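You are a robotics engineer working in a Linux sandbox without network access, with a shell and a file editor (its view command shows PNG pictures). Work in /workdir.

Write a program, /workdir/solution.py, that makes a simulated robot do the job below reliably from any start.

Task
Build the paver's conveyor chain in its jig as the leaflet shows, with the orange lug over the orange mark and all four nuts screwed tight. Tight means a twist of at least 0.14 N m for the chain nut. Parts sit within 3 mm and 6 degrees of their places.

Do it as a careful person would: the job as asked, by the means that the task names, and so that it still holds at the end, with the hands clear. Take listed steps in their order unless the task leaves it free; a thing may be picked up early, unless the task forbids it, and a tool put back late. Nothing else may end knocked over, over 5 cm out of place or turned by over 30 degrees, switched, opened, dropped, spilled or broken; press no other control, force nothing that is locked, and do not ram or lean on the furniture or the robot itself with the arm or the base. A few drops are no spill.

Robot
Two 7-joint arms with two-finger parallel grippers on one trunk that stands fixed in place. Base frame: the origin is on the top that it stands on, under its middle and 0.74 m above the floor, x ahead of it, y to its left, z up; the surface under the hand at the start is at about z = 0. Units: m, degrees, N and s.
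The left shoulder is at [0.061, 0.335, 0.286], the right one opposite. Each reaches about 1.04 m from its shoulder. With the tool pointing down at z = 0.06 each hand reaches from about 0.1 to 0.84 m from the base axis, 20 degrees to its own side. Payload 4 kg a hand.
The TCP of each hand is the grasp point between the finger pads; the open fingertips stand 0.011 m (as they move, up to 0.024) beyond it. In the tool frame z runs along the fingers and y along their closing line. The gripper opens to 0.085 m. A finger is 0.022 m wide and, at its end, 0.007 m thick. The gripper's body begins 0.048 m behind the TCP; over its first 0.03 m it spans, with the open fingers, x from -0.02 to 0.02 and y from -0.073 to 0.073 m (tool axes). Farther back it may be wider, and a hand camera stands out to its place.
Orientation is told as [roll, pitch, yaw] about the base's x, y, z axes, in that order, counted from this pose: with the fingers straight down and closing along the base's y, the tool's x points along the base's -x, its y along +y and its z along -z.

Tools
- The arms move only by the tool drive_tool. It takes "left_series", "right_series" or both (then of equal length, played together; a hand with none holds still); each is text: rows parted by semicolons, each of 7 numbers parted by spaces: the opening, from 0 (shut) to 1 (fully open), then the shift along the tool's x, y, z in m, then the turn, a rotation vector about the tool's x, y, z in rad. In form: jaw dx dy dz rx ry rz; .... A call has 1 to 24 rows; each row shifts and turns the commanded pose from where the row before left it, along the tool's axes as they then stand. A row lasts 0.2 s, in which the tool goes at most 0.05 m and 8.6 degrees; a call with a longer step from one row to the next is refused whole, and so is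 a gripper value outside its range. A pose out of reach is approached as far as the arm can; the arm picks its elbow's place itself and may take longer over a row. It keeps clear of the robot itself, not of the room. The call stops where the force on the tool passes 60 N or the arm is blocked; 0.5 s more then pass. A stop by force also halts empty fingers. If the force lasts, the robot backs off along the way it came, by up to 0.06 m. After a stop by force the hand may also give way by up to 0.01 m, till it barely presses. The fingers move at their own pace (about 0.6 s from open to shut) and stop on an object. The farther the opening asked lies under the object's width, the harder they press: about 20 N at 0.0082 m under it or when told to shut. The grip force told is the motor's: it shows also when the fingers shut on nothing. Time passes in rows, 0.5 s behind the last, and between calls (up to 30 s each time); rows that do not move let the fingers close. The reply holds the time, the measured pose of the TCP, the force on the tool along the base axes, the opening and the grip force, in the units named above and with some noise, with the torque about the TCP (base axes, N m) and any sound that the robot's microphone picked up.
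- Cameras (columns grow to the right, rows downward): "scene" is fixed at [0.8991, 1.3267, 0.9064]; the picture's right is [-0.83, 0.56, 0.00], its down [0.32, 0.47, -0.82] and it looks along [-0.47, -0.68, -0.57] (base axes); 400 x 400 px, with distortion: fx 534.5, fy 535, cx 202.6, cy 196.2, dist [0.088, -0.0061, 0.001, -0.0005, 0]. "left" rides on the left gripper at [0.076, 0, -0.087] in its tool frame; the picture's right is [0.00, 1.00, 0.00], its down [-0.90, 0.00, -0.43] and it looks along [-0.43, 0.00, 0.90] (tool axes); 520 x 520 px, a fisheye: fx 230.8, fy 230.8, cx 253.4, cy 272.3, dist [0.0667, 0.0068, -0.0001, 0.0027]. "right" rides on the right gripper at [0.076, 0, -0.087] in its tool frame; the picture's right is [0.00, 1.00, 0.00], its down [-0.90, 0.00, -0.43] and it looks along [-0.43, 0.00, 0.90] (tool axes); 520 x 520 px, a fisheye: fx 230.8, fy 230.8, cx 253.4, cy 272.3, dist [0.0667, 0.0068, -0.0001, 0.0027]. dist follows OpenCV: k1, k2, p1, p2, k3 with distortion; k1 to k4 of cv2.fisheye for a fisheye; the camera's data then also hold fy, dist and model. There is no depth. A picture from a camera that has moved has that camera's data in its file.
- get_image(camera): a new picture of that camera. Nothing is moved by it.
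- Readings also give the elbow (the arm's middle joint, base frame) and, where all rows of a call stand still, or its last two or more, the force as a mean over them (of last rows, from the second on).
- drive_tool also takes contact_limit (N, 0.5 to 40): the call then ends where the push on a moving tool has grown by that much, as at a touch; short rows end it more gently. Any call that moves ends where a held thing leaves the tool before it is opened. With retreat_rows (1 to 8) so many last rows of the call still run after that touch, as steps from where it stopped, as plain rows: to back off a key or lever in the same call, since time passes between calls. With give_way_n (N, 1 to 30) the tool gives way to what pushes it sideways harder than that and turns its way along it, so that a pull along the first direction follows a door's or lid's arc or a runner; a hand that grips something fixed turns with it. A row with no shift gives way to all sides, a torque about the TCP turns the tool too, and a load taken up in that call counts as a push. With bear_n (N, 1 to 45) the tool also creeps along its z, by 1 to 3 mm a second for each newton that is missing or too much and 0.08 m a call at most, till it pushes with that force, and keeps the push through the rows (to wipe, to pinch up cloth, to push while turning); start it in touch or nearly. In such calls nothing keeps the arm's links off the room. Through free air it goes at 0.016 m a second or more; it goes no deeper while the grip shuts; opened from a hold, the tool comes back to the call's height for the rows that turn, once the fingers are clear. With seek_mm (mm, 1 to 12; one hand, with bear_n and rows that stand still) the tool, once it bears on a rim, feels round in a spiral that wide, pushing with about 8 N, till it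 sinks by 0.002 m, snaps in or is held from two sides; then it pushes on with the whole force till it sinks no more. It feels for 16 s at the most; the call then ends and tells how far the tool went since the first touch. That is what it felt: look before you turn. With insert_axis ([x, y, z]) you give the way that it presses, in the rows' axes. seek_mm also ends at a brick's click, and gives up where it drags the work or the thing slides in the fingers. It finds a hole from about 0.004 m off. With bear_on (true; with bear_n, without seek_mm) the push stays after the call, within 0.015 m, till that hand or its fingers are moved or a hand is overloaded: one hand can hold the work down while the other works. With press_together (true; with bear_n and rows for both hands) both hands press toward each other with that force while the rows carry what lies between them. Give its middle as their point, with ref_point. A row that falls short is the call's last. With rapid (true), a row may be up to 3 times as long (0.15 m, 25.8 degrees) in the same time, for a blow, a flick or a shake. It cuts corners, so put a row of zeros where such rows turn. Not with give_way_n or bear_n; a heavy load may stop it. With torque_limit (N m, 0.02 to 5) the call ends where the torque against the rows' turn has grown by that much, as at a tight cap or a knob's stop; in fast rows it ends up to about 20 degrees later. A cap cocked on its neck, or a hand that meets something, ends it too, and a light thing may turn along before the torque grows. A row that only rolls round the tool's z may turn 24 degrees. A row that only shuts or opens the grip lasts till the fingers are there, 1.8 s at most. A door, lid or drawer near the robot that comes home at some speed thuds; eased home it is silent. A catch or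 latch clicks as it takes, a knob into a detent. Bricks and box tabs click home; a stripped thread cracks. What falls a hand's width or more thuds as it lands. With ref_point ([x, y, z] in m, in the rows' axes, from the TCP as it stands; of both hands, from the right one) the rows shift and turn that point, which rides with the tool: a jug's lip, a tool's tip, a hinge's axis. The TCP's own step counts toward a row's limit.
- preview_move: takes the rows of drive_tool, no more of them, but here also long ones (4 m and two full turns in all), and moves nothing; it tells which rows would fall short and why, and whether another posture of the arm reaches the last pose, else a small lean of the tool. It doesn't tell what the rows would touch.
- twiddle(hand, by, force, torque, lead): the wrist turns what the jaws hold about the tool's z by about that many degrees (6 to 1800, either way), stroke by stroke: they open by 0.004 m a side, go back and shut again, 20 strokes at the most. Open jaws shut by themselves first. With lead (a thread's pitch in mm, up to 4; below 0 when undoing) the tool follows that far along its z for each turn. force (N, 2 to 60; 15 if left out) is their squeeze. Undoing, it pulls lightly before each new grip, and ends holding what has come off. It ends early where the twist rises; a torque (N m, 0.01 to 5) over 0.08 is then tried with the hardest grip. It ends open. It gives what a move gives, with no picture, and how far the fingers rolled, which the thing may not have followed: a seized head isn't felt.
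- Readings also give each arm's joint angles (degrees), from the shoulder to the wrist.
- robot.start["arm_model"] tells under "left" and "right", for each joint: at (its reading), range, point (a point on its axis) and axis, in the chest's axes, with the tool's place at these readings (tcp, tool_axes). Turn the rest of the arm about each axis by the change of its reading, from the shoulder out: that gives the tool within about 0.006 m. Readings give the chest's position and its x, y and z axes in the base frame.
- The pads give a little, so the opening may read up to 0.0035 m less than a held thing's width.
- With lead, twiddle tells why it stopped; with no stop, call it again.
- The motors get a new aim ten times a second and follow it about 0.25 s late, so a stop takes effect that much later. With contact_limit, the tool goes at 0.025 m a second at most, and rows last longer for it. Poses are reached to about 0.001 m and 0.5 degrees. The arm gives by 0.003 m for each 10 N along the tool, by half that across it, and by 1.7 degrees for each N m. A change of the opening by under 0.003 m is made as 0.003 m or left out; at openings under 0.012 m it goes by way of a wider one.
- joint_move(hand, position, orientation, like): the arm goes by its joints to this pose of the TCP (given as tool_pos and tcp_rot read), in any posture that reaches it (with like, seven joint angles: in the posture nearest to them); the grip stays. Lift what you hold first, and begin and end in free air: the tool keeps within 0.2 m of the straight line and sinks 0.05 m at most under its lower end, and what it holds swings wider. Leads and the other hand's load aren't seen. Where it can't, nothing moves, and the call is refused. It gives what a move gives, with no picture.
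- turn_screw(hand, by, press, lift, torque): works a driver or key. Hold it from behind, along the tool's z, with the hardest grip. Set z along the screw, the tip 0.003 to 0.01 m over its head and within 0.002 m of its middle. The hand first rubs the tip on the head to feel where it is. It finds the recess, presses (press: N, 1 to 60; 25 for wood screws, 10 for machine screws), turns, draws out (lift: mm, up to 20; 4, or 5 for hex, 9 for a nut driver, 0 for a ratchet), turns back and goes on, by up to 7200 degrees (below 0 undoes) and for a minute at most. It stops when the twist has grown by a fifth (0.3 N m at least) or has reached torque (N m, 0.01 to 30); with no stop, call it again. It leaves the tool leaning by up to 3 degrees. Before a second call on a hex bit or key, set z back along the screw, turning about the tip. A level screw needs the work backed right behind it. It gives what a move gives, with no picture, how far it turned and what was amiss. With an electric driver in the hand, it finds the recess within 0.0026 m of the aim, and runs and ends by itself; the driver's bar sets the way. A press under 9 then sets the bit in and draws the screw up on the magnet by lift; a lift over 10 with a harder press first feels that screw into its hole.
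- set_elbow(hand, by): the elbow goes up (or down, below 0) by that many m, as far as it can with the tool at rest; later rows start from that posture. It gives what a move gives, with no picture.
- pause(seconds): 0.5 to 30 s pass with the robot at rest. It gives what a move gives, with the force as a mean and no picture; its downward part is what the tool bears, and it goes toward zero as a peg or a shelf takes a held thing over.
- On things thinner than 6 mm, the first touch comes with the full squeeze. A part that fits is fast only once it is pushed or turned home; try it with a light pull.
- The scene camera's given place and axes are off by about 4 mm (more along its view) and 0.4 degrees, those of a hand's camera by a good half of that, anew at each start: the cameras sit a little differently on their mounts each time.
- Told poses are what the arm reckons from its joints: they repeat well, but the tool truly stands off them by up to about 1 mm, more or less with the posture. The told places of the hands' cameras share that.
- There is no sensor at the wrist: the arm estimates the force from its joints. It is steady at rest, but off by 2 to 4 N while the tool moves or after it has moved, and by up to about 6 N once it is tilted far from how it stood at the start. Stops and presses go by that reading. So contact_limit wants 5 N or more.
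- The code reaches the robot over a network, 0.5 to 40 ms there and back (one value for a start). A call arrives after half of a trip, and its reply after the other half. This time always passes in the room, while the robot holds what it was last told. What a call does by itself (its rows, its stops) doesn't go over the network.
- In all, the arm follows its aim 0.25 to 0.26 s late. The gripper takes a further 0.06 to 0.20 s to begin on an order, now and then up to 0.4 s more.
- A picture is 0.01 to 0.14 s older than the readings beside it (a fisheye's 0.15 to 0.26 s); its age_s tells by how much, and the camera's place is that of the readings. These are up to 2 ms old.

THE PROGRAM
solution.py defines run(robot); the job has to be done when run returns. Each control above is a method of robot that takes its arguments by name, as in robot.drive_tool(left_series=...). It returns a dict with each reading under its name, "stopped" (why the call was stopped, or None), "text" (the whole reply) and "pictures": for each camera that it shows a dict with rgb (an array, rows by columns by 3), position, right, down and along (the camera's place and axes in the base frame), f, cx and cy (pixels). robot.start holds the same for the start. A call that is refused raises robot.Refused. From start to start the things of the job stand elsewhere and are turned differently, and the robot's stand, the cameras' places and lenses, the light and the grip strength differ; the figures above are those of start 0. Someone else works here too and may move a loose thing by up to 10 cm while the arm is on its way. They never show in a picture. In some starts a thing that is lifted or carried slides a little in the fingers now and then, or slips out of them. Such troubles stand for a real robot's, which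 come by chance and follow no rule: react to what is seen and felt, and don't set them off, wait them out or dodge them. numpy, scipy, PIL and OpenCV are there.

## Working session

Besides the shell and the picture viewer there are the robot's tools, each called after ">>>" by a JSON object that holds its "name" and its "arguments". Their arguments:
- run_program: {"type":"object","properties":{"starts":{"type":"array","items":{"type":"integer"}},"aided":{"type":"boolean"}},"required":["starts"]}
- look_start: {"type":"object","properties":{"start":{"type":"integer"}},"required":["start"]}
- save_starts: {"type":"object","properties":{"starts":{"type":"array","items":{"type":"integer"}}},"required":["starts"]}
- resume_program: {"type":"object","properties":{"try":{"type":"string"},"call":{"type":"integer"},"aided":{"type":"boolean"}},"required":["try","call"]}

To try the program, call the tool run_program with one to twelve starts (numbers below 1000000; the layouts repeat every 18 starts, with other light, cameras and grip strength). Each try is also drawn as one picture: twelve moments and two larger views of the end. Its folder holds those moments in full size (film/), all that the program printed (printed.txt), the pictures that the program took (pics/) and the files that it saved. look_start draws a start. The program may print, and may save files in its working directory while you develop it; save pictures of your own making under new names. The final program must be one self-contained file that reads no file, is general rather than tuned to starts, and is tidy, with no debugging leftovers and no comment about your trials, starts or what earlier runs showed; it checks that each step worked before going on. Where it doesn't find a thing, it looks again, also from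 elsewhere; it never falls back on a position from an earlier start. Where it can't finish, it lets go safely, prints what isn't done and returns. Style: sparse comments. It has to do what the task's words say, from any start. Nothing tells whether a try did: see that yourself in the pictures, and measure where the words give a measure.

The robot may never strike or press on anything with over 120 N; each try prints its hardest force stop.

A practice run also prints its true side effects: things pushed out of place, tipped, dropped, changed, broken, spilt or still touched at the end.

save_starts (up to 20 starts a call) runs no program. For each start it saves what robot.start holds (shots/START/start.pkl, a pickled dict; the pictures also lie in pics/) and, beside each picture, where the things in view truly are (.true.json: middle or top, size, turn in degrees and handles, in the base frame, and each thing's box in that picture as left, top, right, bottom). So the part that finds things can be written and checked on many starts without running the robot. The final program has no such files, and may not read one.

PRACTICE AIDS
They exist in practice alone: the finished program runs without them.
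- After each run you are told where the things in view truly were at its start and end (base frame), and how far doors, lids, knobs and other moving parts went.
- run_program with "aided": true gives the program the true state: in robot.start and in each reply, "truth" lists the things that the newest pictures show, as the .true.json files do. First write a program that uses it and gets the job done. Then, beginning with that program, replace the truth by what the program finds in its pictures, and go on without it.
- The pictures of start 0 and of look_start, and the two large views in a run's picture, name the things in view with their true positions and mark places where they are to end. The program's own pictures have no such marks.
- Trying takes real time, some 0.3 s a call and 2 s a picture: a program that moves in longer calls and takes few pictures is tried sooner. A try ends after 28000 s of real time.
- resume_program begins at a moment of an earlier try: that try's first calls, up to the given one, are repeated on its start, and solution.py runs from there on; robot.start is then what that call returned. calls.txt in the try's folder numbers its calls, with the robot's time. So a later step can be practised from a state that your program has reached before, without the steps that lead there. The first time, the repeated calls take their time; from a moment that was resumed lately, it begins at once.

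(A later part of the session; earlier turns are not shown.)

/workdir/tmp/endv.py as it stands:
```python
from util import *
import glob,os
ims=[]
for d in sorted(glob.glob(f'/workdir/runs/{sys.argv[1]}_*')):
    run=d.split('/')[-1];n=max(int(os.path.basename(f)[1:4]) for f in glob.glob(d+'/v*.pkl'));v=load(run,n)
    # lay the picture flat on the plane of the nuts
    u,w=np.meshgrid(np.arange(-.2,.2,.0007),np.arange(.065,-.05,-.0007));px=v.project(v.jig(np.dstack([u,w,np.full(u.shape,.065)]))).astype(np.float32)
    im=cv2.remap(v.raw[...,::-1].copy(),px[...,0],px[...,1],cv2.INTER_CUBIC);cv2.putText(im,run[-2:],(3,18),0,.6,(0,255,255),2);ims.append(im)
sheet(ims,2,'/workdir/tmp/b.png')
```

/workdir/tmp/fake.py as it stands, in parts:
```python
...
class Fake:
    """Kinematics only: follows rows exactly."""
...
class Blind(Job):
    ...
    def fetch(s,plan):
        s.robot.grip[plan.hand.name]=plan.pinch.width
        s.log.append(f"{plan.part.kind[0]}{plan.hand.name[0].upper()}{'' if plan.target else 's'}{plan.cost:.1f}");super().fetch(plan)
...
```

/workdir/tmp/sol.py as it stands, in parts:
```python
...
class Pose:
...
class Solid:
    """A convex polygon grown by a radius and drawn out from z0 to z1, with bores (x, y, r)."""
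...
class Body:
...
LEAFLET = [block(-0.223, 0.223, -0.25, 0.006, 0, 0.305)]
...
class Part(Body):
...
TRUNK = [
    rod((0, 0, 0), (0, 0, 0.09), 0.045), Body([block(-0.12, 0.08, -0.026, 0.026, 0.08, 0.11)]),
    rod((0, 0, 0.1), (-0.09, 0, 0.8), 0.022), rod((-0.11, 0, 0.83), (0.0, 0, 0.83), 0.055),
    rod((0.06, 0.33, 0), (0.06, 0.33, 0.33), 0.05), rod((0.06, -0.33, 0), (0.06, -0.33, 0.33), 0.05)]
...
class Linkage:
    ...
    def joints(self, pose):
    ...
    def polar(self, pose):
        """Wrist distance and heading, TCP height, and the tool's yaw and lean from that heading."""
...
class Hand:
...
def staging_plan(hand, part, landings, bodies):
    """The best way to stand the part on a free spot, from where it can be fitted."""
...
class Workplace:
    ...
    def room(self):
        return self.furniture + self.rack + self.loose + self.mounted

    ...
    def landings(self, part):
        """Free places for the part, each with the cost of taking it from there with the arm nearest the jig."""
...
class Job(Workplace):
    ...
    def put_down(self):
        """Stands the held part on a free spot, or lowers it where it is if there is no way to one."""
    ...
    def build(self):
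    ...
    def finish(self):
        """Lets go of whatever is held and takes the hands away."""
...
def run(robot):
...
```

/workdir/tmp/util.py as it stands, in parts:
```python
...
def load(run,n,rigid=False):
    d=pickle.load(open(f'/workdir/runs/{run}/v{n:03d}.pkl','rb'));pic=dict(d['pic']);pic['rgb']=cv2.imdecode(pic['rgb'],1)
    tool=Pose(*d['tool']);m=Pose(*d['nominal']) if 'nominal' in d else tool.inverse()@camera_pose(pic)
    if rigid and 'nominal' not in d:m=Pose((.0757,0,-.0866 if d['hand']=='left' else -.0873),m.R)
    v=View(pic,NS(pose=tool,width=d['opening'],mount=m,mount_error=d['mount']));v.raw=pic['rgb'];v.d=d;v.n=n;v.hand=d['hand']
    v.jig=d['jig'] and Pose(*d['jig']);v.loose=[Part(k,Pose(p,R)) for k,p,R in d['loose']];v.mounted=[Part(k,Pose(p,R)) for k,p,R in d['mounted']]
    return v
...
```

View /workdir/runs/020_start77/film.png

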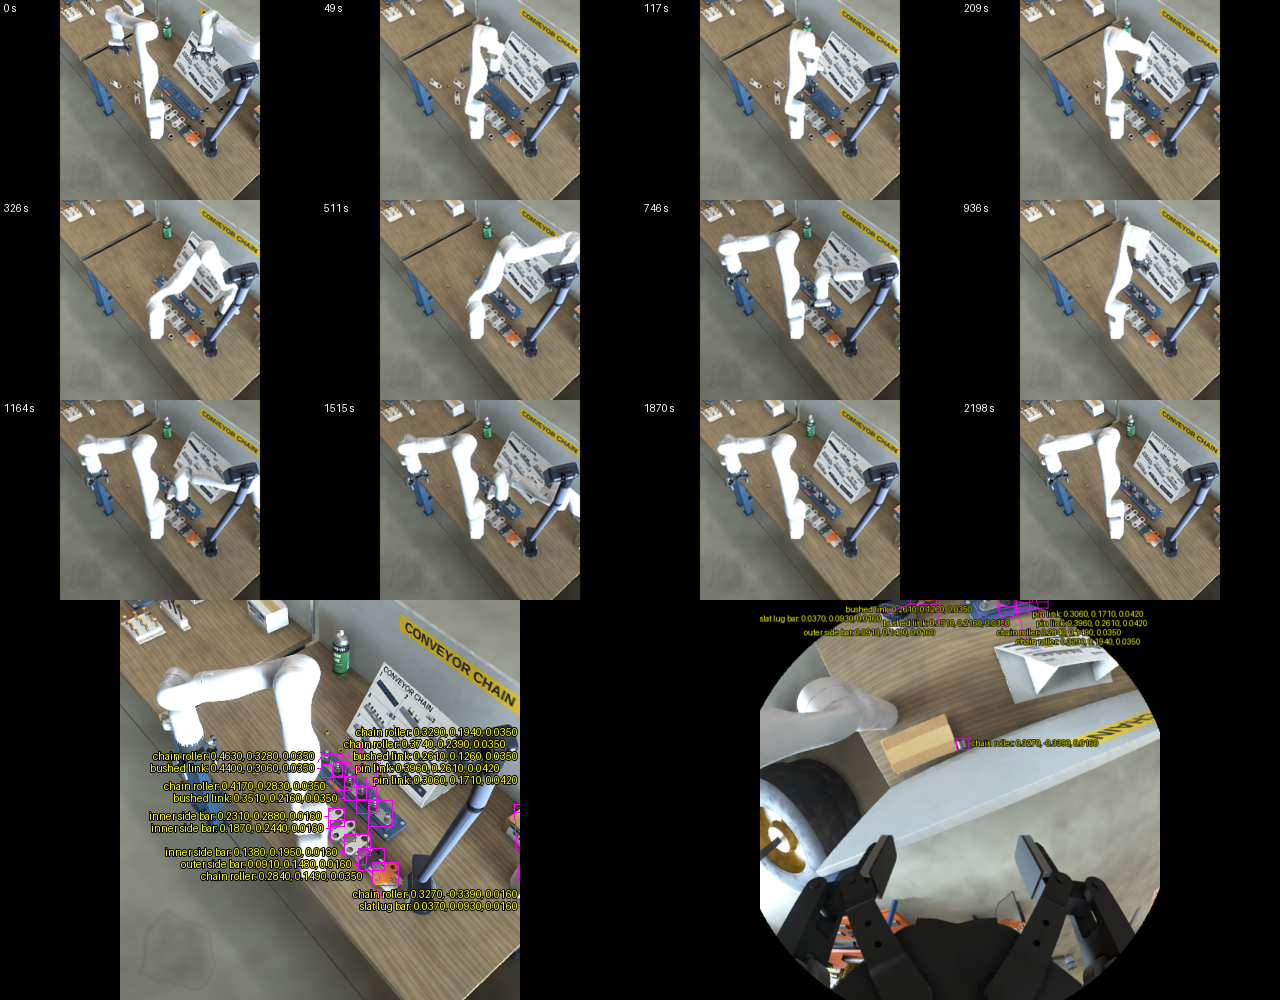

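```bash
cd /workdir; cat tmp/fake.py; awk '/STEP 10 /{p=1} p' runs/020_start77/dbg.txt | grep -v preview | cut -c1-200 | sed -n 8,32p; sed -n 1,3p runs/020_start77/calls.txt; grep -n "^4[3-4][0-9]" runs/020_start77/calls.txt | cut -c1-120 | head -24
```

```text
from util import *
import sol,glob,os
class Fake:
    """Kinematics only: follows rows exactly."""
    class Refused(Exception):pass
    def __init__(s,start):
        s.start=start;s.hands={n:Hand(s,n) for n in('left','right')};s.t=0;s.grip={};s.previews=0
    def reply(s):
        r={'stopped':None,'text':''}
        for n,h in s.hands.items():
            r[n+'_tool_pos']=h.pose.p;r[n+'_tcp_rot']=Rotation.from_matrix(h.pose.R@TOOL_DOWN).as_euler('xyz',degrees=True)
            r[n+'_grip_width']=h.width;r[n+'_elbow']=h.linkage.joints(h.pose)[0];r[n+'_joint angles']=[0]*6+[h.roll]
        return r
    def drive_tool(s,**k):
        for n,h in s.hands.items():
            if n+'_series' in k:
                for row in k[n+'_series'].split(';'):
                    v=np.array(row.split(),float);assert norm(v[1:4])<=.05 and norm(v[4:])<=np.radians(8.6),v
                    h.pose=h.pose.nudged(v[1:]);h.width=max(v[0]*.085,s.grip.get(n,0) if v[0]==0 else 0);s.t+=.2
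                    h.roll+=wrap((h.linkage.polar(h.pose)[3]-180)*h.linkage.sense-h.roll);assert abs(h.roll)<185,h.roll
        s.t+=.5;return s.reply()
    def preview_move(s,**k):s.previews+=1;return s.reply()
    def set_elbow(s,**k):return s.reply()
    def twiddle(s,hand,by,**k):
        h=s.hands[hand];h.pose=h.pose.shifted(-.006*np.sign(by)*UP);r=s.reply();r["stopped"]="twist";r["fingers rolled"]=2146;return r
class Blind(Job):
    def look(s,hand):return None
    def review(s,*a):pass
    def track_chain(s,*a):pass
    def measure_held(s,view):s.plan.part.pose=s.plan.hand.pose@s.held
    def inspect(s,*a):pass
    def measure_taken(s,v):pass
    def screw(s,hand,goal):hand.lower(goal);return True
    def confirm(s,hand,part,u,z):s.loose.append(part)
    def fetch(s,plan):
        s.robot.grip[plan.hand.name]=plan.pinch.width
        s.log.append(f"{plan.part.kind[0]}{plan.hand.name[0].upper()}{'' if plan.target else 's'}{plan.cost:.1f}");super().fetch(plan)
    def hunt(s,*a):return False
    def park(s,hand):
        super().park(hand)
        if hand in s.busy:s.log.append('NOPARK')
def worlds():
    out={}
    for k,(jp,jy,lp,ly,parts) in pickle.load(open('/workdir/tmp/worlds.pkl','rb')).items():
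        out[k]=(level(*jp,jy),Body(LEAFLET,level(*lp,ly)@Pose(R=about('x',30))),[(kd,level(*p,y)) for kd,p,y in parts])
    for d in sorted(glob.glob('/workdir/runs/012_*')):
        S=pickle.load(open(d+'/states.pkl','rb'))[0]
        out[int(d.split('start')[1])]=(Pose(*S['jig']),Body(LEAFLET,Pose(*S['fixed'][1][1])),[(kd,Pose(p,R)) for kd,p,R in S['loose']])
    return out
def make(k,w):
    st=pickle.load(open(f'/workdir/shots/{k%18}/start.pkl','rb'));j=Blind(Fake(st));j.log=[]
    j.jig,j.leaflet,parts=w;j.loose=[Part(kd,p) for kd,p in parts];j.last_seen=j.jig.p
    j.furniture=[Body(JIG,j.jig),Body([BACK_WALL],j.jig),j.leaflet]
    u,v,_=j.jig.local([p.pose.p for p in j.loose if p.pose.p[2]>.006]).T
    j.rack=[Body([block(u.min()-.045,u.max()+.045,np.median(v)-.034,np.median(v)+.034,0,RACK_TOP)],j.jig)]
    return j
def one(a):
    k,w=a;j=make(k,w);t=time.time()
    n=[len(j.tour(h,[h.linkage.from_polar(*p) for p in SURVEY[h.name]])) for h in j.hands]
    try:
        j.learn=lambda:None;j.build()
        j.finish()
    except Trouble as e:j.log.append(str(e))
    return f'{k} {n} real {time.time()-t:.0f} sim {j.robot.t:.0f} '+' '.join(j.log)
if __name__=='__main__':
    import multiprocessing as mp
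    with mp.Pool(2) as P:
        for r in P.imap(one,[(k,w) for k,w in worlds().items() if len(sys.argv)<2 or str(k) in sys.argv]):print(r,flush=True)
 461.5  plan right [ 29.97 236.12   0.  ] tilt 0 cost 5.2 pitch 20 pinch 0  
 461.5     NO WAY right [0.03 0.23 0.11] [  0.47  86.76   0.11 214.39   0.2   -0.29]
 461.5   TROUBLE in fetch : there is no way to the roller
 461.5  plan left [ 29.97 236.12   0.  ] tilt 0 cost 5.4 pitch 30 pinch 0  STAGING
 494.4   look 74 left [ 26.9 230.1 112.4] w 45.6 call 416
 494.4      fit inner bar [137.55 194.39  13.  ] [ 0.76  0.49 -0.  ] [0.   0.   0.77] 0.67
 494.4      fit outer bar [ 91.25 148.51  13.  ] [-1.12  0.56 -0.  ] [ 0.   -0.    0.31] 0.68
 494.4      fit best 1 outer bar [ 91.25 148.51  13.  ] [-1.12  0.56 -0.  ] [ 0.   -0.    0.36] 0.69
 494.4      fit roller [ 29.97 236.12   0.  ] [-2.11  0.08  0.  ] [-0.    0.    0.02] 0.83
 494.4      fit best 1 roller [ 29.97 236.12   0.  ] [-1.95  0.07  0.  ] [-0.  0. -0.] 0.81
 498.9     drive 5 z 30.8 miss [ 0.33 -0.41 -0.99] [0.17 0.1  0.04] F [-0.3 -1.1  2.6] w 45.6 
 500.4     jaws 0 w 31.6 34.5 F [-0.2 -1.3  2.1]
 501.5     drive 3 z 119.9 miss [-0.2   0.02  0.64] [0.07 0.14 0.03] F [ 0.2 -1.7 -0.6] w 31.6 
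 510.6     drive 26 z 119.8 miss [ 39.44 -96.88 216.4 ] [-18.4   -9.05   4.87] F [-1.3 -1.5  1.7] w 0.0 STOP stopped in row 19 (left hand): the held thing left the tool; the commanded pose is now the 
 510.6   TROUBLE in travel : the left arm was stopped on its way: stopped in row 19 (left hand): the held thing left the tool; the commanded pose is now the measured one
 511.8     jaws 0.046 w 46.4 0.1 F [-1.2 -1.3  1.6]
 511.8  HUNT roller [208.7 -83.7 336.2]
 515.8   look 75 left [208.6 -84.1 150.2] w 85.2 call 426
 520.0   look 76 left [208.7 -83.7 150.3] w 85.2 call 430
 526.2   look 77 left [209.1 -84.  149.6] w 85.2 call 435
 526.2    stray roller [208.7 -83.7 336.2] [75, 76, 77] (array([ 234.36, -296.75,   28.93]), 'tilt 90', 'score 0.60')
 537.1   look 78 left [209.1 -83.8 149.7] w 85.2 call 439
 541.2   look 79 left [208.9 -83.9 150.1] w 85.2 call 443
 546.5   look 80 left [208.1 -84.3 149.6] w 85.2 call 448
 546.5    stray roller [208.7 -83.7 336.2] [78, 79, 80] (array([  7.56, -46.39,  28.93]), 'tilt 90', 'score 0.60')
1 4.2 s preview_move
2 8.3 s drive_tool
3 8.5 s preview_move
430:430 520.0 s get_image
431:431 520.2 s preview_move
432:432 523.5 s drive_tool
433:433 525.5 s set_elbow
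434:434 526.2 s drive_tool
435:435 526.3 s get_image
436:436 534.9 s preview_move
437:437 536.4 s drive_tool
438:438 537.1 s drive_tool
439:439 537.1 s get_image
440:440 537.3 s preview_move
441:441 540.4 s drive_tool
442:442 541.2 s drive_tool
443:443 541.2 s get_image
444:444 541.4 s preview_move
445:445 544.7 s drive_tool
446:446 545.7 s set_elbow
447:447 546.5 s drive_tool
448:448 546.5 s get_image
449:449 555.8 s preview_move
```

```bash
cd /workdir; cat tmp/util.py; for r in runs/019_* runs/020_*; do grep -H "STAGING\|DRAG" $r/dbg.txt | cut -c6-140; done | head -50
```

```text
import sys,pickle,time;sys.path.insert(0,'/workdir/tmp')
from sol import *
np.set_printoptions(precision=2,suppress=True,linewidth=160)
def views_of(run,mount=None):
    log=pickle.load(open(f'/workdir/runs/{run}/log.pkl','rb'))
    out=[]
    for l in log:
        v=View(l[4],Pose(l[1],l[2]),l[3],mount[l[0]] if mount else np.zeros(6));v.hand=l[0];v.raw=l[4]['rgb'];out.append(v)
    return out
def draw(view,bodies,k=2,centre=None,hw=None,others=None,mask=False,spacing=.002):
    im=view.raw[...,::-1].copy()
    if mask:
        for m,c in((view.fingers,(0,0,255)),(view.frame,(255,0,0))):
            cv2.drawContours(im,cv2.findContours(m,cv2.RETR_LIST,cv2.CHAIN_APPROX_NONE)[0],-1,c,1)
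    if centre is None: c=np.array([260,260.]);hw=260
    else: c=view.project(np.array(centre))
    n=int(2*hw*k)
    im=cv2.warpAffine(im,np.array([[k,0,n/2-c[0]*k],[0,k,n/2-c[1]*k]]),(n,n),flags=cv2.INTER_CUBIC)
    for b in bodies:
        pts=b.pose.local(visible_edges(view,b,[o for o in (others if others is not None else bodies) if o is not b],spacing)[:,0])
        if len(pts)==0:continue
        for p in (view.project(b.pose(pts))-c)*k+n/2: cv2.circle(im,(int(p[0]*8),int(p[1]*8)),6,(0,255,0),-1,cv2.LINE_AA,3)
    return im
def sheet(ims,cols,path='/workdir/tmp/a.png'):
    ims=list(ims)
    while len(ims)%cols: ims.append(np.zeros_like(ims[0]))
    cv2.imwrite(path,np.vstack([np.hstack(ims[r:r+cols]) for r in range(0,len(ims),cols)]))
from types import SimpleNamespace as NS
def load(run,n,rigid=False):
    d=pickle.load(open(f'/workdir/runs/{run}/v{n:03d}.pkl','rb'));pic=dict(d['pic']);pic['rgb']=cv2.imdecode(pic['rgb'],1)
    tool=Pose(*d['tool']);m=Pose(*d['nominal']) if 'nominal' in d else tool.inverse()@camera_pose(pic)
    if rigid and 'nominal' not in d:m=Pose((.0757,0,-.0866 if d['hand']=='left' else -.0873),m.R)
    v=View(pic,NS(pose=tool,width=d['opening'],mount=m,mount_error=d['mount']));v.raw=pic['rgb'];v.d=d;v.n=n;v.hand=d['hand']
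    v.jig=d['jig'] and Pose(*d['jig']);v.loose=[Part(k,Pose(p,R)) for k,p,R in d['loose']];v.mounted=[Part(k,Pose(p,R)) for k,p,R in d['mounted']]
    return v
def fits(run,n):
    return [(k,Pose(*a),Pose(*b),s) for m,k,a,b,s in pickle.load(open(f'/workdir/runs/{run}/fits.pkl','rb')) if m==n]
019_start64/dbg.txt: 554.7  plan right [ 43.35 101.06  13.  ] tilt 0 cost 5.0 pitch 0 pinch 2  STAGING
019_start65/dbg.txt: 515.5  plan right [ 43.51 102.26  13.  ] tilt 0 cost 5.1 pitch 0 pinch 2  STAGING
019_start66/dbg.txt: 514.4  plan right [ 43.89 100.18  13.  ] tilt 0 cost 5.1 pitch 0 pinch 2  STAGING
019_start66/dbg.txt:1147.2  plan left [269.05 388.55   0.  ] tilt 0 cost 3.7 pitch 10 pinch 0  STAGING
019_start67/dbg.txt: 716.8  plan right [ 43.35 100.98  13.  ] tilt 0 cost 5.6 pitch 0 pinch 2  STAGING
019_start68/dbg.txt: 245.3  plan left [183.78 436.01   0.  ] tilt 0 cost 4.9 pitch 40 pinch 0  STAGING
019_start68/dbg.txt: 457.6  plan left [374.61  35.45  15.93] tilt 90 cost 5.6 pitch 70 pinch 0  STAGING
019_start68/dbg.txt: 624.3  plan right [253.91 133.72  49.27] tilt 18 cost 3.9 pitch 0 pinch 0  STAGING
019_start68/dbg.txt: 724.6  plan right [ 44.07 100.79  13.  ] tilt 0 cost 5.1 pitch 0 pinch 2  STAGING
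019_start69/dbg.txt: 560.6  plan right [ 44.36 101.3   13.  ] tilt 0 cost 5.1 pitch 0 pinch 2  STAGING
019_start70/dbg.txt: 638.5  plan right [45.91 98.75 13.  ] tilt 0 cost 5.5 pitch 0 pinch 2  STAGING
019_start70/dbg.txt: 695.5  plan left [274.82  44.47   8.  ] tilt 12 cost 3.7 pitch 10 pinch 0  STAGING
019_start70/dbg.txt: 727.4  plan left [287.19  41.26   5.96] tilt 9 cost 3.8 pitch 10 pinch 0  STAGING
019_start70/dbg.txt:1435.1  plan right [521.59 172.64   9.5 ] tilt 90 cost 8.1 pitch 80 pinch 1  STAGING
019_start71/dbg.txt: 567.2  plan right [ 43.74 100.63  13.  ] tilt 0 cost 5.1 pitch 0 pinch 2  STAGING
019_start72/dbg.txt: 563.6  plan right [ 43.79 101.08  13.  ] tilt 0 cost 5.1 pitch 0 pinch 2  STAGING
019_start72/dbg.txt: 612.1  plan left [365.41 328.88  -0.  ] tilt 0 cost 4.9 pitch 0 pinch 1  STAGING
019_start72/dbg.txt:1211.5  plan left [256.77 379.35  -0.  ] tilt 0 cost 4.2 pitch 20 pinch 0  STAGING
019_start73/dbg.txt: 537.4  plan right [ 43.84 102.15  13.  ] tilt 0 cost 5.1 pitch 0 pinch 2  STAGING
019_start74/dbg.txt: 553.9  plan right [ 44.88 101.24  13.  ] tilt 0 cost 5.1 pitch 0 pinch 2  STAGING
019_start74/dbg.txt:1211.8  plan left [289.02 277.24   0.  ] tilt 0 cost 5.4 pitch 10 pinch 1  STAGING
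019_start75/dbg.txt: 511.6  plan right [ 44.29 101.33  13.  ] tilt 0 cost 5.0 pitch 0 pinch 2  STAGING
020_start76/dbg.txt: 563.8  plan right [ 43.87 100.82  13.  ] tilt 0 cost 5.1 pitch 0 pinch 2  STAGING
020_start77/dbg.txt: 461.5  plan left [ 29.97 236.12   0.  ] tilt 0 cost 5.4 pitch 30 pinch 0  STAGING
020_start77/dbg.txt: 989.9  plan left [469.94  92.8   28.93] tilt 90 cost 10.4 pitch 20 pinch 1 DRAG [-0.03  0.03  0.  ] 
020_start77/dbg.txt:1610.2  plan left [908.2  354.11  23.19] tilt 24 cost 5.7 pitch 50 pinch 0  STAGING
020_start78/dbg.txt: 735.2  plan right [ 43.73 101.01  13.  ] tilt 0 cost 5.1 pitch 0 pinch 2  STAGING
020_start78/dbg.txt: 843.3  plan left [412.35 344.82  18.25] tilt 90 cost 8.7 pitch 80 pinch 1  STAGING
020_start78/dbg.txt:1478.9  plan left [150.95 343.88  -0.  ] tilt 0 cost 4.9 pitch 40 pinch 0  STAGING
020_start79/dbg.txt: 164.5  plan left [631.09 551.36  18.83] tilt 102 cost 7.7 pitch 90 pinch 0  STAGING
020_start79/dbg.txt: 639.0  plan right [ 44.25 101.25  13.  ] tilt 0 cost 5.1 pitch 0 pinch 2  STAGING
020_start80/dbg.txt: 432.0  plan right [94.08 -8.41 -0.  ] tilt 0 cost 4.9 pitch 20 pinch 0  STAGING
020_start80/dbg.txt: 582.9  plan right [ 44.03 100.83  13.  ] tilt 0 cost 5.1 pitch 0 pinch 2  STAGING
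020_start81/dbg.txt: 534.3  plan right [ 43.35 101.    13.  ] tilt 0 cost 5.1 pitch 0 pinch 2  STAGING
020_start81/dbg.txt: 584.6  plan right [293.99 249.46   0.  ] tilt 0 cost 7.2 pitch 30 pinch 1  STAGING
020_start82/dbg.txt: 553.7  plan right [ 43.82 101.72  13.  ] tilt 0 cost 5.0 pitch 0 pinch 2  STAGING
020_start83/dbg.txt: 539.4  plan right [ 44.01 101.89  13.  ] tilt 0 cost 5.0 pitch 0 pinch 2  STAGING
020_start84/dbg.txt: 661.5  plan right [ 43.82 101.    13.  ] tilt 0 cost 5.1 pitch 0 pinch 2  STAGING
020_start84/dbg.txt:1309.2  plan left [268.36 388.19  -0.  ] tilt 0 cost 3.6 pitch 10 pinch 0  STAGING
020_start85/dbg.txt: 580.0  plan right [ 44.24 100.48  13.  ] tilt 0 cost 5.0 pitch 0 pinch 2  STAGING
020_start85/dbg.txt: 668.5  plan left [540.85 334.93   0.  ] tilt 0 cost 4.7 pitch 0 pinch 1  STAGING
020_start86/dbg.txt: 279.1  plan left [185.69 435.75   0.  ] tilt 0 cost 5.0 pitch 40 pinch 0  STAGING
020_start86/dbg.txt: 326.1  plan left [353.02 437.14  18.92] tilt 104 cost 7.4 pitch 60 pinch 1  STAGING
020_start86/dbg.txt: 394.2  plan left [241.34 213.79   0.  ] tilt 0 cost 5.1 pitch 10 pinch 1  STAGING
020_start86/dbg.txt: 641.3  plan right [206.37 328.46   9.78] tilt 12 cost 4.6 pitch 20 pinch 0  STAGING
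020_start86/dbg.txt: 695.5  plan left [156.65 282.11   7.25] tilt 9 cost 5.4 pitch 40 pinch 0  STAGING
020_start86/dbg.txt: 774.6  plan right [ 44.18 101.11  13.  ] tilt 0 cost 5.6 pitch 0 pinch 2  STAGING
020_start87/dbg.txt: 586.8  plan right [ 43.97 101.25  13.  ] tilt 0 cost 5.1 pitch 0 pinch 2  STAGING
```

```bash
cd /workdir/tmp; cat > r77.py <<'E'
from fake import *
def world(run,step):
    S=pickle.load(open(f'/workdir/runs/{run}/states.pkl','rb'))[step]
    st=pickle.load(open(f'/workdir/shots/{int(run.split("start")[1])%18}/start.pkl','rb'));st.update(S['start'])
    s=Blind(Fake(st));s.log=[]
    B=lambda l:[Body([Solid(*x) for x in b],Pose(*p)) for b,p in l]
    s.jig=Pose(*S['jig']);s.furniture=B(S['furniture']);s.rack=B(S['rack']);s.leaflet=S['leaflet'] and Body(LEAFLET,Pose(*S['leaflet']))
    s.loose=[Part(k,Pose(p,R_)) for k,p,R_ in S['loose']];s.mounted=[Part(k,Pose(p,R_)) for k,p,R_ in S['mounted']]
    for p,t in zip(s.mounted,S['steps']):p.step=t
    s.busy=[h for h in s.hands if h.name in S['busy']];s.last_seen=s.jig.p
    for h in s.hands:
        _,a,h.opening=S['hands'][h.name];h.aim=h.pose=Pose(*a);h.agreed=8
        f=s.robot.hands[h.name];f.pose=h.pose;f.roll=h.roll=(h.linkage.polar(h.pose)[3]-180)*h.linkage.sense;h.elbow=h.linkage.joints(h.pose)[0]
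    return s
if __name__=='__main__':
    j=world('020_start77',10)
    d0=Hand.drive
    def drive(s,poses,**o):
        if len(poses)>5:print(s.name,'load',len(s.load),len(poses),'zmax %.3f'%max(p.p[2] for p in poses),poses[-1].p,'\n',np.array(s.trail))
        return d0(s,poses,**o)
    Hand.drive=drive
    part=[p for p in j.loose if p.kind=='roller'][0]
    plan=staging_plan(j.hands[1],part,j.landings(part),TRUNK+j.room());print(plan.cost)
    j.fetch(plan);j.put_down()
E
python r77.py
```

```text
4.937897510781852
left load 0 22 zmax 0.208 [0.03 0.23 0.11] 
 [[   0.31  -29.17    0.11  239.09   -0.15    0.09]
 [   0.31  -29.17    0.11  239.09   -0.15    0.09]
 [   0.26 -114.61    0.21  175.76    0.04    0.52]
 [   0.26 -114.61    0.11  175.76    0.04    0.52]]
left load 28 17 zmax 0.309 [0.17 0.01 0.12] 
 [[   0.26 -114.61    0.12  175.76    0.04    0.52]
 [   0.26 -114.61    0.12  175.76    0.04    0.52]
 [   0.26  -68.31    0.31  187.35   -0.07    0.52]
 [   0.49  -67.51    0.31  187.51   -0.07    0.52]
 [   0.49  -67.51    0.12  187.51   -0.07    0.52]]
left load 28 6 zmax 0.121 [0.17 0.01 0.03] 
 [[   0.26 -114.61    0.12  175.76    0.04    0.52]
 [   0.26 -114.61    0.12  175.76    0.04    0.52]
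 [   0.26  -68.31    0.31  187.35   -0.07    0.52]
 [   0.49  -67.51    0.31  187.51   -0.07    0.52]
 [   0.49  -67.51    0.12  187.51   -0.07    0.52]]
```

```bash
cd /workdir; for s in 78 84 85 86; do echo "== $s"; grep "TROUBLE\|HUNT\|stray\|DOUBT\|STAGING\|DRAG\|PUT DOWN\|NO WAY\|SOUND" runs/020_start$s/dbg.txt | cut -c1-150; done
```

```text
== 78
 335.7   TROUBLE in fetch : lifting the roller was stopped (stopped in row 3 (left hand): the held thing left the tool; the commanded pose is now the 
 337.0  HUNT roller [ 220.1 -142.6  117.2]
 352.9    stray roller [ 220.1 -142.6  117.2] [55, 56, 57] (array([ 218.33, -145.79,   -0.  ]), 'tilt 0', 'score 1.08')
 395.1   TROUBLE in fetch : lifting the roller was stopped (stopped in row 3 (left hand): the held thing left the tool; the commanded pose is now the 
 396.2  HUNT roller [301.1  19.3 119.3]
 408.7    stray roller [301.1  19.3 119.3] [64, 65, 66] (array([304.44,  21.37,  -0.  ]), 'tilt 0', 'score 1.11')
 427.0   TROUBLE in travel : the left arm was stopped on its way: stopped in row 9 (left hand): the held thing left the tool; the commanded pose is no
 428.1  HUNT roller [353.1 127.8 117.8]
 439.9    stray roller [353.1 127.8 117.8] [69, 70, 71] (array([350.53, 102.84,  -0.  ]), 'tilt 0', 'score 1.09')
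 491.6   TROUBLE in mount : the roller may not have gone home
 491.6  HUNT roller [329.2 193.4  53.4]
 502.5    stray roller [329.2 193.4  53.4] [79, 80, 81] (array([328.6 , 192.44,  21.16]), 'tilt 1', 'score 1.05')
 532.5     NO WAY left [-0.07  0.15  0.11] [   0.27 -124.      0.11  185.15   -0.02    0.17]
 532.5   TROUBLE in fetch : there is no way to the roller
 532.5     NO WAY left [-0.07  0.15  0.11] [   0.27 -130.02    0.11  161.17    0.06    0.17]
 532.5   TROUBLE in fetch : there is no way to the roller
 688.5   TROUBLE in mount : the outer bar may not have gone home
 688.5  HUNT outer bar [305.4 171.1  82.1]
 702.3    stray outer bar [305.4 171.1  82.1] [101, 102, 103] (array([305.62, 171.39,  51.78]), 'tilt 2', 'score 0.94')
 735.2  plan right [ 43.73 101.01  13.  ] tilt 0 cost 5.1 pitch 0 pinch 2  STAGING
 755.7  PUT DOWN lug bar [166.19 -66.13   0.  ]
 831.6   TROUBLE in mount : the nut may not have gone home
 831.6  HUNT nut [419.5 282.5  98. ]
 843.3    stray nut [419.5 282.5  98. ] [114, 115, 116] (array([412.35, 344.82,  18.25]), 'tilt 90', 'score 1.26')
 843.3  plan left [412.35 344.82  18.25] tilt 90 cost 8.7 pitch 80 pinch 1  STAGING
 872.7  PUT DOWN nut [604.93 400.38   0.  ]
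1084.3   TROUBLE in measure_held : the nut has slid in the fingers
1095.2  PUT DOWN nut [618.89 385.9    0.  ]
1478.9  plan left [150.95 343.88  -0.  ] tilt 0 cost 4.9 pitch 40 pinch 0  STAGING
1505.7  PUT DOWN nut [335.56 441.97   0.  ]
== 84
 112.0   TROUBLE in fetch : lifting the pin link was stopped (stopped in row 3 (left hand): the held thing left the tool; the commanded pose is now th
 113.3  HUNT pin link [543.4 456.9 132.2]
 126.4    stray pin link [543.4 456.9 132.2] [20, 21, 22] (array([543.85, 456.09,  -0.  ]), 'tilt 0', 'score 1.18')
 173.2   TROUBLE in fetch : the pin link has moved
 259.7   TROUBLE in fetch : lifting the bushed link was stopped (stopped in row 3 (left hand): the held thing left the tool; the commanded pose is now
 260.8  HUNT bushed link [479.1 561.4 114.3]
 274.9    stray bushed link [479.1 561.4 114.3] [43, 44, 45] (array([476.38, 559.11,  -0.  ]), 'tilt 0', 'score 1.16')
 493.8   TROUBLE in fetch : reaching for the roller was stopped (it fell short)
 494.6  HUNT roller [ 65.56 -51.48   0.  ]
 508.9    stray roller [ 65.56 -51.48   0.  ] [79, 80, 81] (array([ 62.11, -54.3 ,  -0.  ]), 'tilt 0', 'score 1.01')
 546.8   TROUBLE in fetch : lifting the inner bar was stopped (stopped in row 3 (left hand): the held thing left the tool; the commanded pose is now t
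 548.1  HUNT inner bar [231.4 286.1 116.8]
 560.0    stray inner bar [231.4 286.1 116.8] [87, 88, 89] (array([226.92, 288.53,  13.  ]), 'tilt 0', 'score 1.09')
 661.5  plan right [ 43.82 101.    13.  ] tilt 0 cost 5.1 pitch 0 pinch 2  STAGING
 681.5  PUT DOWN lug bar [207.73 -52.93   0.  ]
1309.2  plan left [268.36 388.19  -0.  ] tilt 0 cost 3.6 pitch 10 pinch 0  STAGING
1334.8  PUT DOWN nut [321.99 455.49   0.  ]
== 85
 580.0  plan right [ 44.24 100.48  13.  ] tilt 0 cost 5.0 pitch 0 pinch 2  STAGING
 601.9  PUT DOWN lug bar [165.97 -67.47   0.  ]
 619.9   TROUBLE in fetch : the lug bar is not in the fingers
 622.8  HUNT lug bar [154.6 -68.5  24. ]
 638.6    stray lug bar [154.6 -68.5  24. ] [87, 88, 89] (array([ 130.44, -155.47,   -0.  ]), 'tilt 0', 'score 1.04')
 668.5  plan left [540.85 334.93   0.  ] tilt 0 cost 4.7 pitch 0 pinch 1  STAGING
 676.8   TROUBLE in fetch : something is in the way of the nut
== 86
 223.8   TROUBLE in travel : the left arm was stopped on its way: stopped in row 3 (left hand): the held thing left the tool; the commanded pose is no
 224.9  HUNT bushed link [411.8 376.7 115.7]
 237.1    stray bushed link [411.8 376.7 115.7] [38, 39, 40] (array([396.92, 409.74,  -0.  ]), 'tilt 0', 'score 1.14')
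 279.1  plan left [185.69 435.75   0.  ] tilt 0 cost 5.0 pitch 40 pinch 0  STAGING
 302.0  PUT DOWN bushed link [350.8  456.98   0.  ]
 313.0   TROUBLE in travel : the left arm was stopped on its way: stopped in row 6 (left hand): the held thing left the tool; the commanded pose is no
 314.3  HUNT bushed link [358.4 371.8 114.4]
 326.1    stray bushed link [358.4 371.8 114.4] [49, 50, 51] (array([353.02, 437.14,  18.92]), 'tilt 104', 'score 0.95')
 326.1    stray nut [358.4 371.8 114.4] [49, 50, 51] (array([333.36, 302.93,  -0.  ]), 'tilt 0', 'score 1.23')
 326.1  plan left [353.02 437.14  18.92] tilt 104 cost 7.4 pitch 60 pinch 1  STAGING
 364.3  PUT DOWN bushed link [379.08 456.85   0.  ]
 379.5   TROUBLE in travel : the left arm was stopped on its way: stopped in row 17 (left hand): the held thing left the tool; the commanded pose is n
 381.0  HUNT bushed link [270.  179.6 114. ]
 394.2    stray bushed link [270.  179.6 114. ] [54, 55, 56] (array([241.34, 213.79,   0.  ]), 'tilt 0', 'score 1.06')
 394.2    stray inner bar [270.  179.6 114. ] [54, 55, 56] (array([206.37, 328.46,   9.78]), 'tilt 12', 'score 0.99')
 394.2    stray inner bar [270.  179.6 114. ] [54, 55, 56] (array([156.23, 282.98,   7.25]), 'tilt 9', 'score 0.96')
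 394.2  plan left [241.34 213.79   0.  ] tilt 0 cost 5.1 pitch 10 pinch 1  STAGING
 435.4  PUT DOWN bushed link [336.47 414.61   0.  ]
 641.3  plan right [206.37 328.46   9.78] tilt 12 cost 4.6 pitch 20 pinch 0  STAGING
 669.7  PUT DOWN inner bar [336.11 414.28   0.  ]
 695.5  plan left [156.65 282.11   7.25] tilt 9 cost 5.4 pitch 40 pinch 0  STAGING
 718.1  PUT DOWN inner bar [336.85 414.23   0.  ]
 763.4   DOUBT outer bar 1
 774.6  plan right [ 44.18 101.11  13.  ] tilt 0 cost 5.6 pitch 0 pinch 2  STAGING
 807.5  PUT DOWN lug bar [193.6  -66.41   0.  ]
 853.0   TROUBLE in measure_held : the nut has slid in the fingers
 862.0  PUT DOWN nut [476.42 187.34   0.  ]
```

```bash
cd /workdir; for s in 76 78 79 80 81 82 83 84 85 86 87; do echo "== $s $(grep -c 'twist' runs/020_start$s/dbg.txt) $(tail -40 runs/020_start$s/dbg.txt | grep 'fit best 3 nut' | awk '{print $NF}' | tr '\n' ' ') $(tail -1 runs/020_start$s/dbg.txt)"; done; cd tmp; python endv.py 020
```

```text
== 76 4 0.90 0.93 0.93 0.96  1417.2 END real 3818
== 78 4 0.86 0.91 0.90 0.99  1721.0 END real 4315
== 79 4 0.85 0.92 0.82 0.89  1498.1 END real 4117
== 80 4 0.87 0.91 0.95 0.98  1435.8 END real 3861
== 81 4 0.86 0.93 0.92 0.98  1417.6 END real 3858
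== 82 4 0.89 0.88 0.94 0.98  1434.7 END real 4124
== 83 4 0.81 0.86 0.80 0.89  1392.0 END real 3798
== 84 4 0.87 0.92 0.87 0.94  1548.4 END real 4184
== 85 4 0.83 0.88 0.85 0.92  1480.3 END real 3946
== 86 4 0.84 0.90 0.83 0.92  1654.7 END real 4273
== 87 4 0.80 0.87 0.80 0.87  1443.5 END real 3843
```

View /workdir/tmp/b.png

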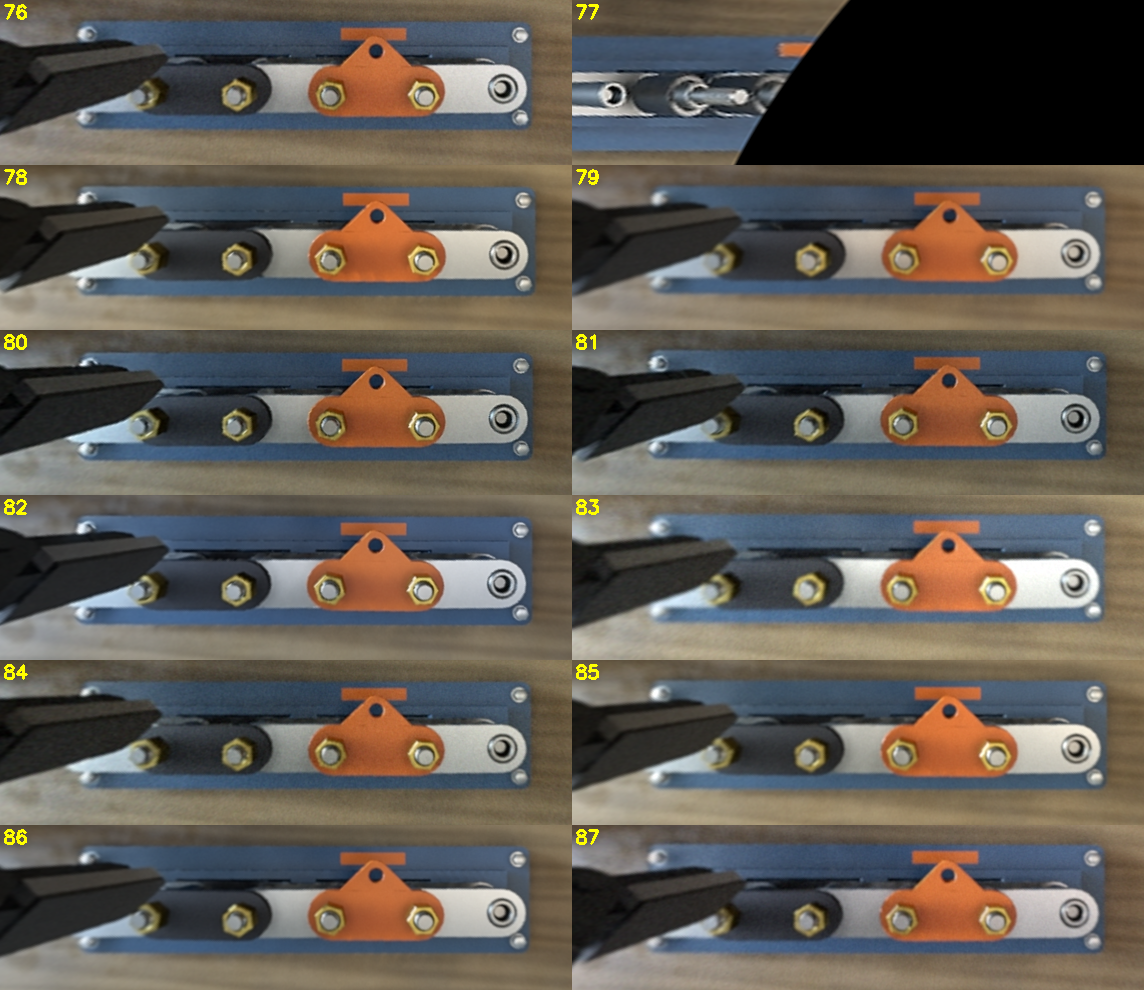

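```bash
cd /workdir; awk '$1>=484 && $1<=495' runs/020_start84/dbg.txt | grep -v " fit " | cut -c1-220; echo; awk '$1>=600 && $1<=623' runs/020_start85/dbg.txt | cut -c1-200; echo;  awk '$1>=668 && $1<=690' runs/020_start85/dbg.txt | cut -c1-200
```

```text
 484.4   look 77 left [283.  148.7 111.7] w 46.1 call 371
 484.4 STEP 10 roller -2.5 0.022 call 371
 484.4  plan left [ 65.56 -51.48   0.  ] tilt 0 cost 1.1 pitch 20 pinch 0  
 484.4     preview left hand would fall short: row 19 (row 19: the arm would meet the robot's body; short by 0.032 m and 0.0 degrees; another posture of the arm reaches 
 490.9   look 78 left [ 66.2 -56.1 113.6] w 46.1 call 377
 493.8     drive 5 z 30.8 miss [-0.03 -0.   32.72] [-0.19 -0.2   0.03] F [ 2.5 -0.3  0.1] w 46.1 STOP it fell short
 493.8   TROUBLE in fetch : reaching for the roller was stopped (it fell short)
 494.6     drive 2 z 113.3 miss [ 0.9  -0.4   0.49] [-0.12  0.37  0.04] F [ 2.1  0.5 -0.3] w 46.1 
 494.6  HUNT roller [ 65.56 -51.48   0.  ]

 600.7     jaws 0.05 w 50.4 0.1 F [0.3 0.7 1. ]
 601.9     drive 3 z 110.9 miss [ 0.23  0.4  -0.29] [ 0.1  -0.1  -0.03] F [ 2.1 -1.6 -2. ] w 50.4 
 601.9  PUT DOWN lug bar [165.97 -67.47   0.  ]
 601.9  plan left [165.97 -67.47   0.  ] tilt 0 cost 0.9 pitch 0 pinch 0  
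 613.7   look 86 left [155.5 -67.6 104.9] w 72.3 call 437
 613.7      fit lug bar [165.97 -67.47   0.  ] [0.18 0.65 0.  ] [ 0.    0.   -0.19] 0.73
 618.3     drive 6 z 20.7 miss [ 0.78 -0.25 -1.  ] [ 0.1  -0.1  -0.11] F [ 0.2 -0.2  1.1] w 72.3 
 619.9     jaws 0 w 0.0 31.1 F [-0.9  1.5 11.8]
 619.9   TROUBLE in fetch : the lug bar is not in the fingers
 621.6     jaws 0.072 w 72.0 0.0 F [0.3 0.1 1.8]
 622.8     drive 3 z 105.3 miss [ 0.92 -0.33 -0.44] [-0.11 -0.09 -0.1 ] F [ 0.  -0.1  0.6] w 72.0 
 622.8  HUNT lug bar [154.6 -68.5  24. ]

 668.5   look 92 left [386.8 267.5 103.9] w 72.3 call 472
 668.5      fit jig [349.52 215.25   0.22] [-0.27  0.24  0.09] [ 0.   -0.    0.03] 0.76
 668.5      fit pin link [394.74 260.42  10.31] [-0.1  -0.13 -0.  ] [ 0.   -0.   -0.02] 0.92
 668.5      fit bushed link [349.79 215.42  16.31] [0.01 0.11 0.  ] [-0.    0.    0.01] 0.90
 668.5      fit bushed link [439.37 304.89  16.31] [ 0.01 -0.33 -0.  ] [ 0.  -0.   0.1] 0.81
 668.5      fit roller [462.09 327.9   22.31] [0. 0. 0.] [0. 0. 0.] 0.00
 668.5      fit roller [417.25 282.63  22.31] [0. 0. 0.] [0. 0. 0.] 0.00
 668.5      fit roller [372.85 238.55  22.31] [0. 0. 0.] [0. 0. 0.] 0.00
 668.5      fit roller [327.76 192.7   22.31] [0. 0. 0.] [0. 0. 0.] 0.00
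 668.5      fit inner bar [439.62 304.42  47.31] [-0.05 -0.08  0.  ] [ 0.    0.   -0.03] 0.99
 668.5      fit inner bar [350.15 215.28  47.31] [-0.   -0.06  0.  ] [-0.    0.    0.01] 0.96
 668.5      fit best 1 lug bar [394.76 260.26  54.31] [-0.74 -0.4   0.  ] [-0.    0.   -0.09] 0.74
 668.5      fit lug bar [394.51 259.46  54.31] [-0.35 -0.01  0.68] [-1.28  1.44 -0.09] 0.72
 668.5 STEP 16 nut 1.5 0.06 call 472
 668.5  plan left [540.85 334.93   0.  ] tilt 0 cost 4.7 pitch 0 pinch 1  STAGING
 676.8   look 93 left [541.  334.4 112. ] w 36.5 call 476
 676.8      fit nut [540.85 334.93   0.  ] [ 0.16  1.8  -0.  ] [ 0.   -0.   -2.38] 0.75
 676.8      fit best 1 nut [540.85 334.93   0.  ] [ 0.31 -0.23  0.  ] [-0.   -0.   41.49] 0.76
 676.8      fit nut [572.68 304.7    0.  ] [-0.43 -0.14 -0.  ] [-0.    0.   -0.44] 0.85
 676.8   TROUBLE in fetch : something is in the way of the nut
 676.8  plan left [541.01 335.28   0.  ] tilt 0 cost 1.5 pitch 0 pinch 0  
 678.1     drive 2 z 113.3 miss [ 0.69  0.42 -0.63] [-0.22  0.01 -0.11] F [-1.2  0.1  0.9] w 33.3 
 678.8   look 94 left [541.8 335.8 112.7] w 33.3 call 480
 678.8      fit nut [541.01 335.28   0.  ] [ 2.33 -0.03  0.  ] [-0.   0.  -0.2] 0.71
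 678.8      fit best 1 nut [541.01 335.28   0.  ] [-0.29  0.05  0.  ] [0.   0.   1.98] 0.77
 678.8      fit nut [572.34 304.39   0.  ] [-0.11 -0.29 -0.  ] [-0.    0.    1.85] 0.72
 683.6     drive 6 z 26.3 miss [-0.1  -0.14 -0.42] [-0.22  0.01 -0.1 ] F [-1.   0.5  1.1] w 33.3 
 684.7     jaws 0 w 19.2 37.7 F [-1.   0.6  1.3]
 685.5   look 95 left [541.3 335.2  26.1] w 19.2 call 484
 685.5      fit nut [541.39 335.14   0.  ] [0.35 0.56 0.  ] [-0.  -0.   0.1] 0.62
 685.5      fit nut [545.02 336.82   0.  ] [0.38 0.19 0.  ] [ 0.  -0.   1.2] 0.35
 685.5      fit nut [543.2  335.98   0.  ] [0.31 0.33 0.  ] [-0.  -0.   1.4] 0.47
 685.5      fit nut [539.57 334.3    0.  ] [-0.9   0.13 -0.  ] [-0.    0.    0.82] 0.54
 685.5      fit nut [537.76 333.46   0.  ] [ 0.83  0.19 -0.  ] [-0.   -0.   -0.94] 0.57
 685.5    taken [0.29 0.56 0.22] [-0.2   0.    0.19]
 686.9     drive 3 z 116.1 miss [0.31 0.08 0.17] [-0.15 -0.08 -0.08] F [-1.1  0.4  0.7] w 19.2 
 689.2   look 96 left [372.9 253.7 115.5] w 19.2 call 489
 689.2      fit nut [372.47 253.1   89.4 ] [-0.01 -0.51 -0.71] [-0.    0.   -0.03] 0.83
 689.2      fit nut [372.47 253.1   86.4 ] [-0.   -0.34 -0.17] [ 0.01 -0.    2.7 ] 0.63
 689.2      fit nut [372.47 253.1   83.4 ] [0.   0.23 0.12] [-0.01  0.   -1.03] 0.40
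 689.2      fit nut [372.47 253.1   91.4 ] [-0.01  0.09 -1.96] [ 0.   -0.    0.52] 0.84
 689.2    held [0.32 0.65 0.22] [-0.2   0.    0.72]
 689.2      fit jig [349.16 215.23   0.31] [ 1.02 -0.5   0.03] [-0.    0.   -0.05] 0.73
 689.2      fit pin link [395.88 260.58  10.34] [-0.09  0.05  0.  ] [ 0.   -0.    0.01] 0.67
 689.2      fit bushed link [350.94 215.69  16.34] [-0.01 -0.07  0.  ] [-0. -0. -0.] 0.83
 689.2      fit bushed link [440.29 305.39  16.34] [ 0.09  0.03 -0.  ] [0.   0.   0.01] 0.77
 689.2      fit roller [463.27 328.15  22.34] [-0.01 -0.03  0.  ] [ 0. -0. -0.] 0.88
 689.2      fit roller [418.39 282.92  22.34] [ 0.    0.02 -0.  ] [-0.  0.  0.] 0.80
 689.2      fit roller [373.94 238.89  22.34] [-0.01 -0.06  0.  ] [ 0. -0. -0.] 0.54
 689.2      fit inner bar [440.76 304.78  47.34] [ 0.07 -0.06  0.  ] [-0.   -0.   -0.02] 0.77
 689.2      fit inner bar [351.18 215.69  47.34] [0.01 0.01 0.  ] [-0. -0. -0.] 0.59
 689.2      fit lug bar [395.63 259.78  54.34] [ 0.15 -0.13 -0.  ] [ 0.   -0.   -0.03] 0.69
```

```bash
cd /workdir/tmp; cat > hi.py <<'E'
from r77 import *
def one(run):
    j=world(run,0);Z=[];d0=Hand.drive;t=time.time()
    def drive(s,poses,**o):
        if len(s.load):Z.append((max(p.p[2] for p in poses),len(poses),j.plan.part.kind))
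        return d0(s,poses,**o)
    Hand.drive=drive
    j.learn=lambda:None
    try:j.build();j.finish()
    except Trouble as e:j.log.append(str(e));print(run,e)
    Hand.drive=d0
    return f"{run} real {time.time()-t:.0f} sim {j.robot.t:.0f} rows {sum(z[1] for z in Z)} high {[(round(float(z),2),n,k) for z,n,k in Z if z>.15]}"
if __name__=='__main__':
    import multiprocessing as mp
    with mp.Pool(2) as P:
        for r in P.imap(one,[os.path.basename(d) for b in sys.argv[1:] for d in sorted(glob.glob(f'/workdir/runs/{b}_*'))]):print(r,flush=True)
E
export OMP_NUM_THREADS=1; timeout 570 python hi.py 019 020
```

```text
019_start64 real 7 sim 311 rows 520 high [(0.16, 8, 'lug bar')]
019_start65 real 7 sim 299 rows 503 high []
019_start66 real 9 sim 307 rows 522 high [(0.16, 16, 'roller'), (0.15, 8, 'roller')]
019_start67 real 14 sim 325 rows 588 high [(0.33, 80, 'roller')]
019_start68 real 8 sim 312 rows 541 high [(0.17, 9, 'lug bar')]
019_start69 real 7 sim 317 rows 492 high []
019_start70 real 7 sim 300 rows 519 high [(0.17, 9, 'lug bar')]
019_start71 real 8 sim 318 rows 531 high []
019_start72 real 14 sim 324 rows 530 high [(0.16, 15, 'roller')]
019_start73 real 7 sim 299 rows 501 high [(0.16, 14, 'roller')]
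019_start74 real 10 sim 310 rows 537 high [(0.17, 9, 'lug bar')]
019_start75 real 7 sim 296 rows 499 high []
020_start76 real 8 sim 301 rows 503 high [(0.16, 16, 'roller')]
020_start77 real 8 sim 312 rows 520 high []
020_start78 real 23 sim 323 rows 564 high [(0.33, 45, 'roller')]
020_start79 real 7 sim 309 rows 506 high []
020_start80 real 7 sim 313 rows 528 high [(0.17, 20, 'roller')]
020_start81 real 10 sim 319 rows 568 high []
020_start82 real 7 sim 311 rows 523 high []
020_start83 real 7 sim 298 rows 503 high []
020_start84 real 10 sim 306 rows 515 high [(0.16, 15, 'roller'), (0.15, 7, 'roller')]
020_start85 real 14 sim 325 rows 588 high [(0.33, 80, 'roller')]
020_start86 real 9 sim 315 rows 533 high [(0.17, 9, 'lug bar')]
020_start87 real 8 sim 317 rows 491 high []
```

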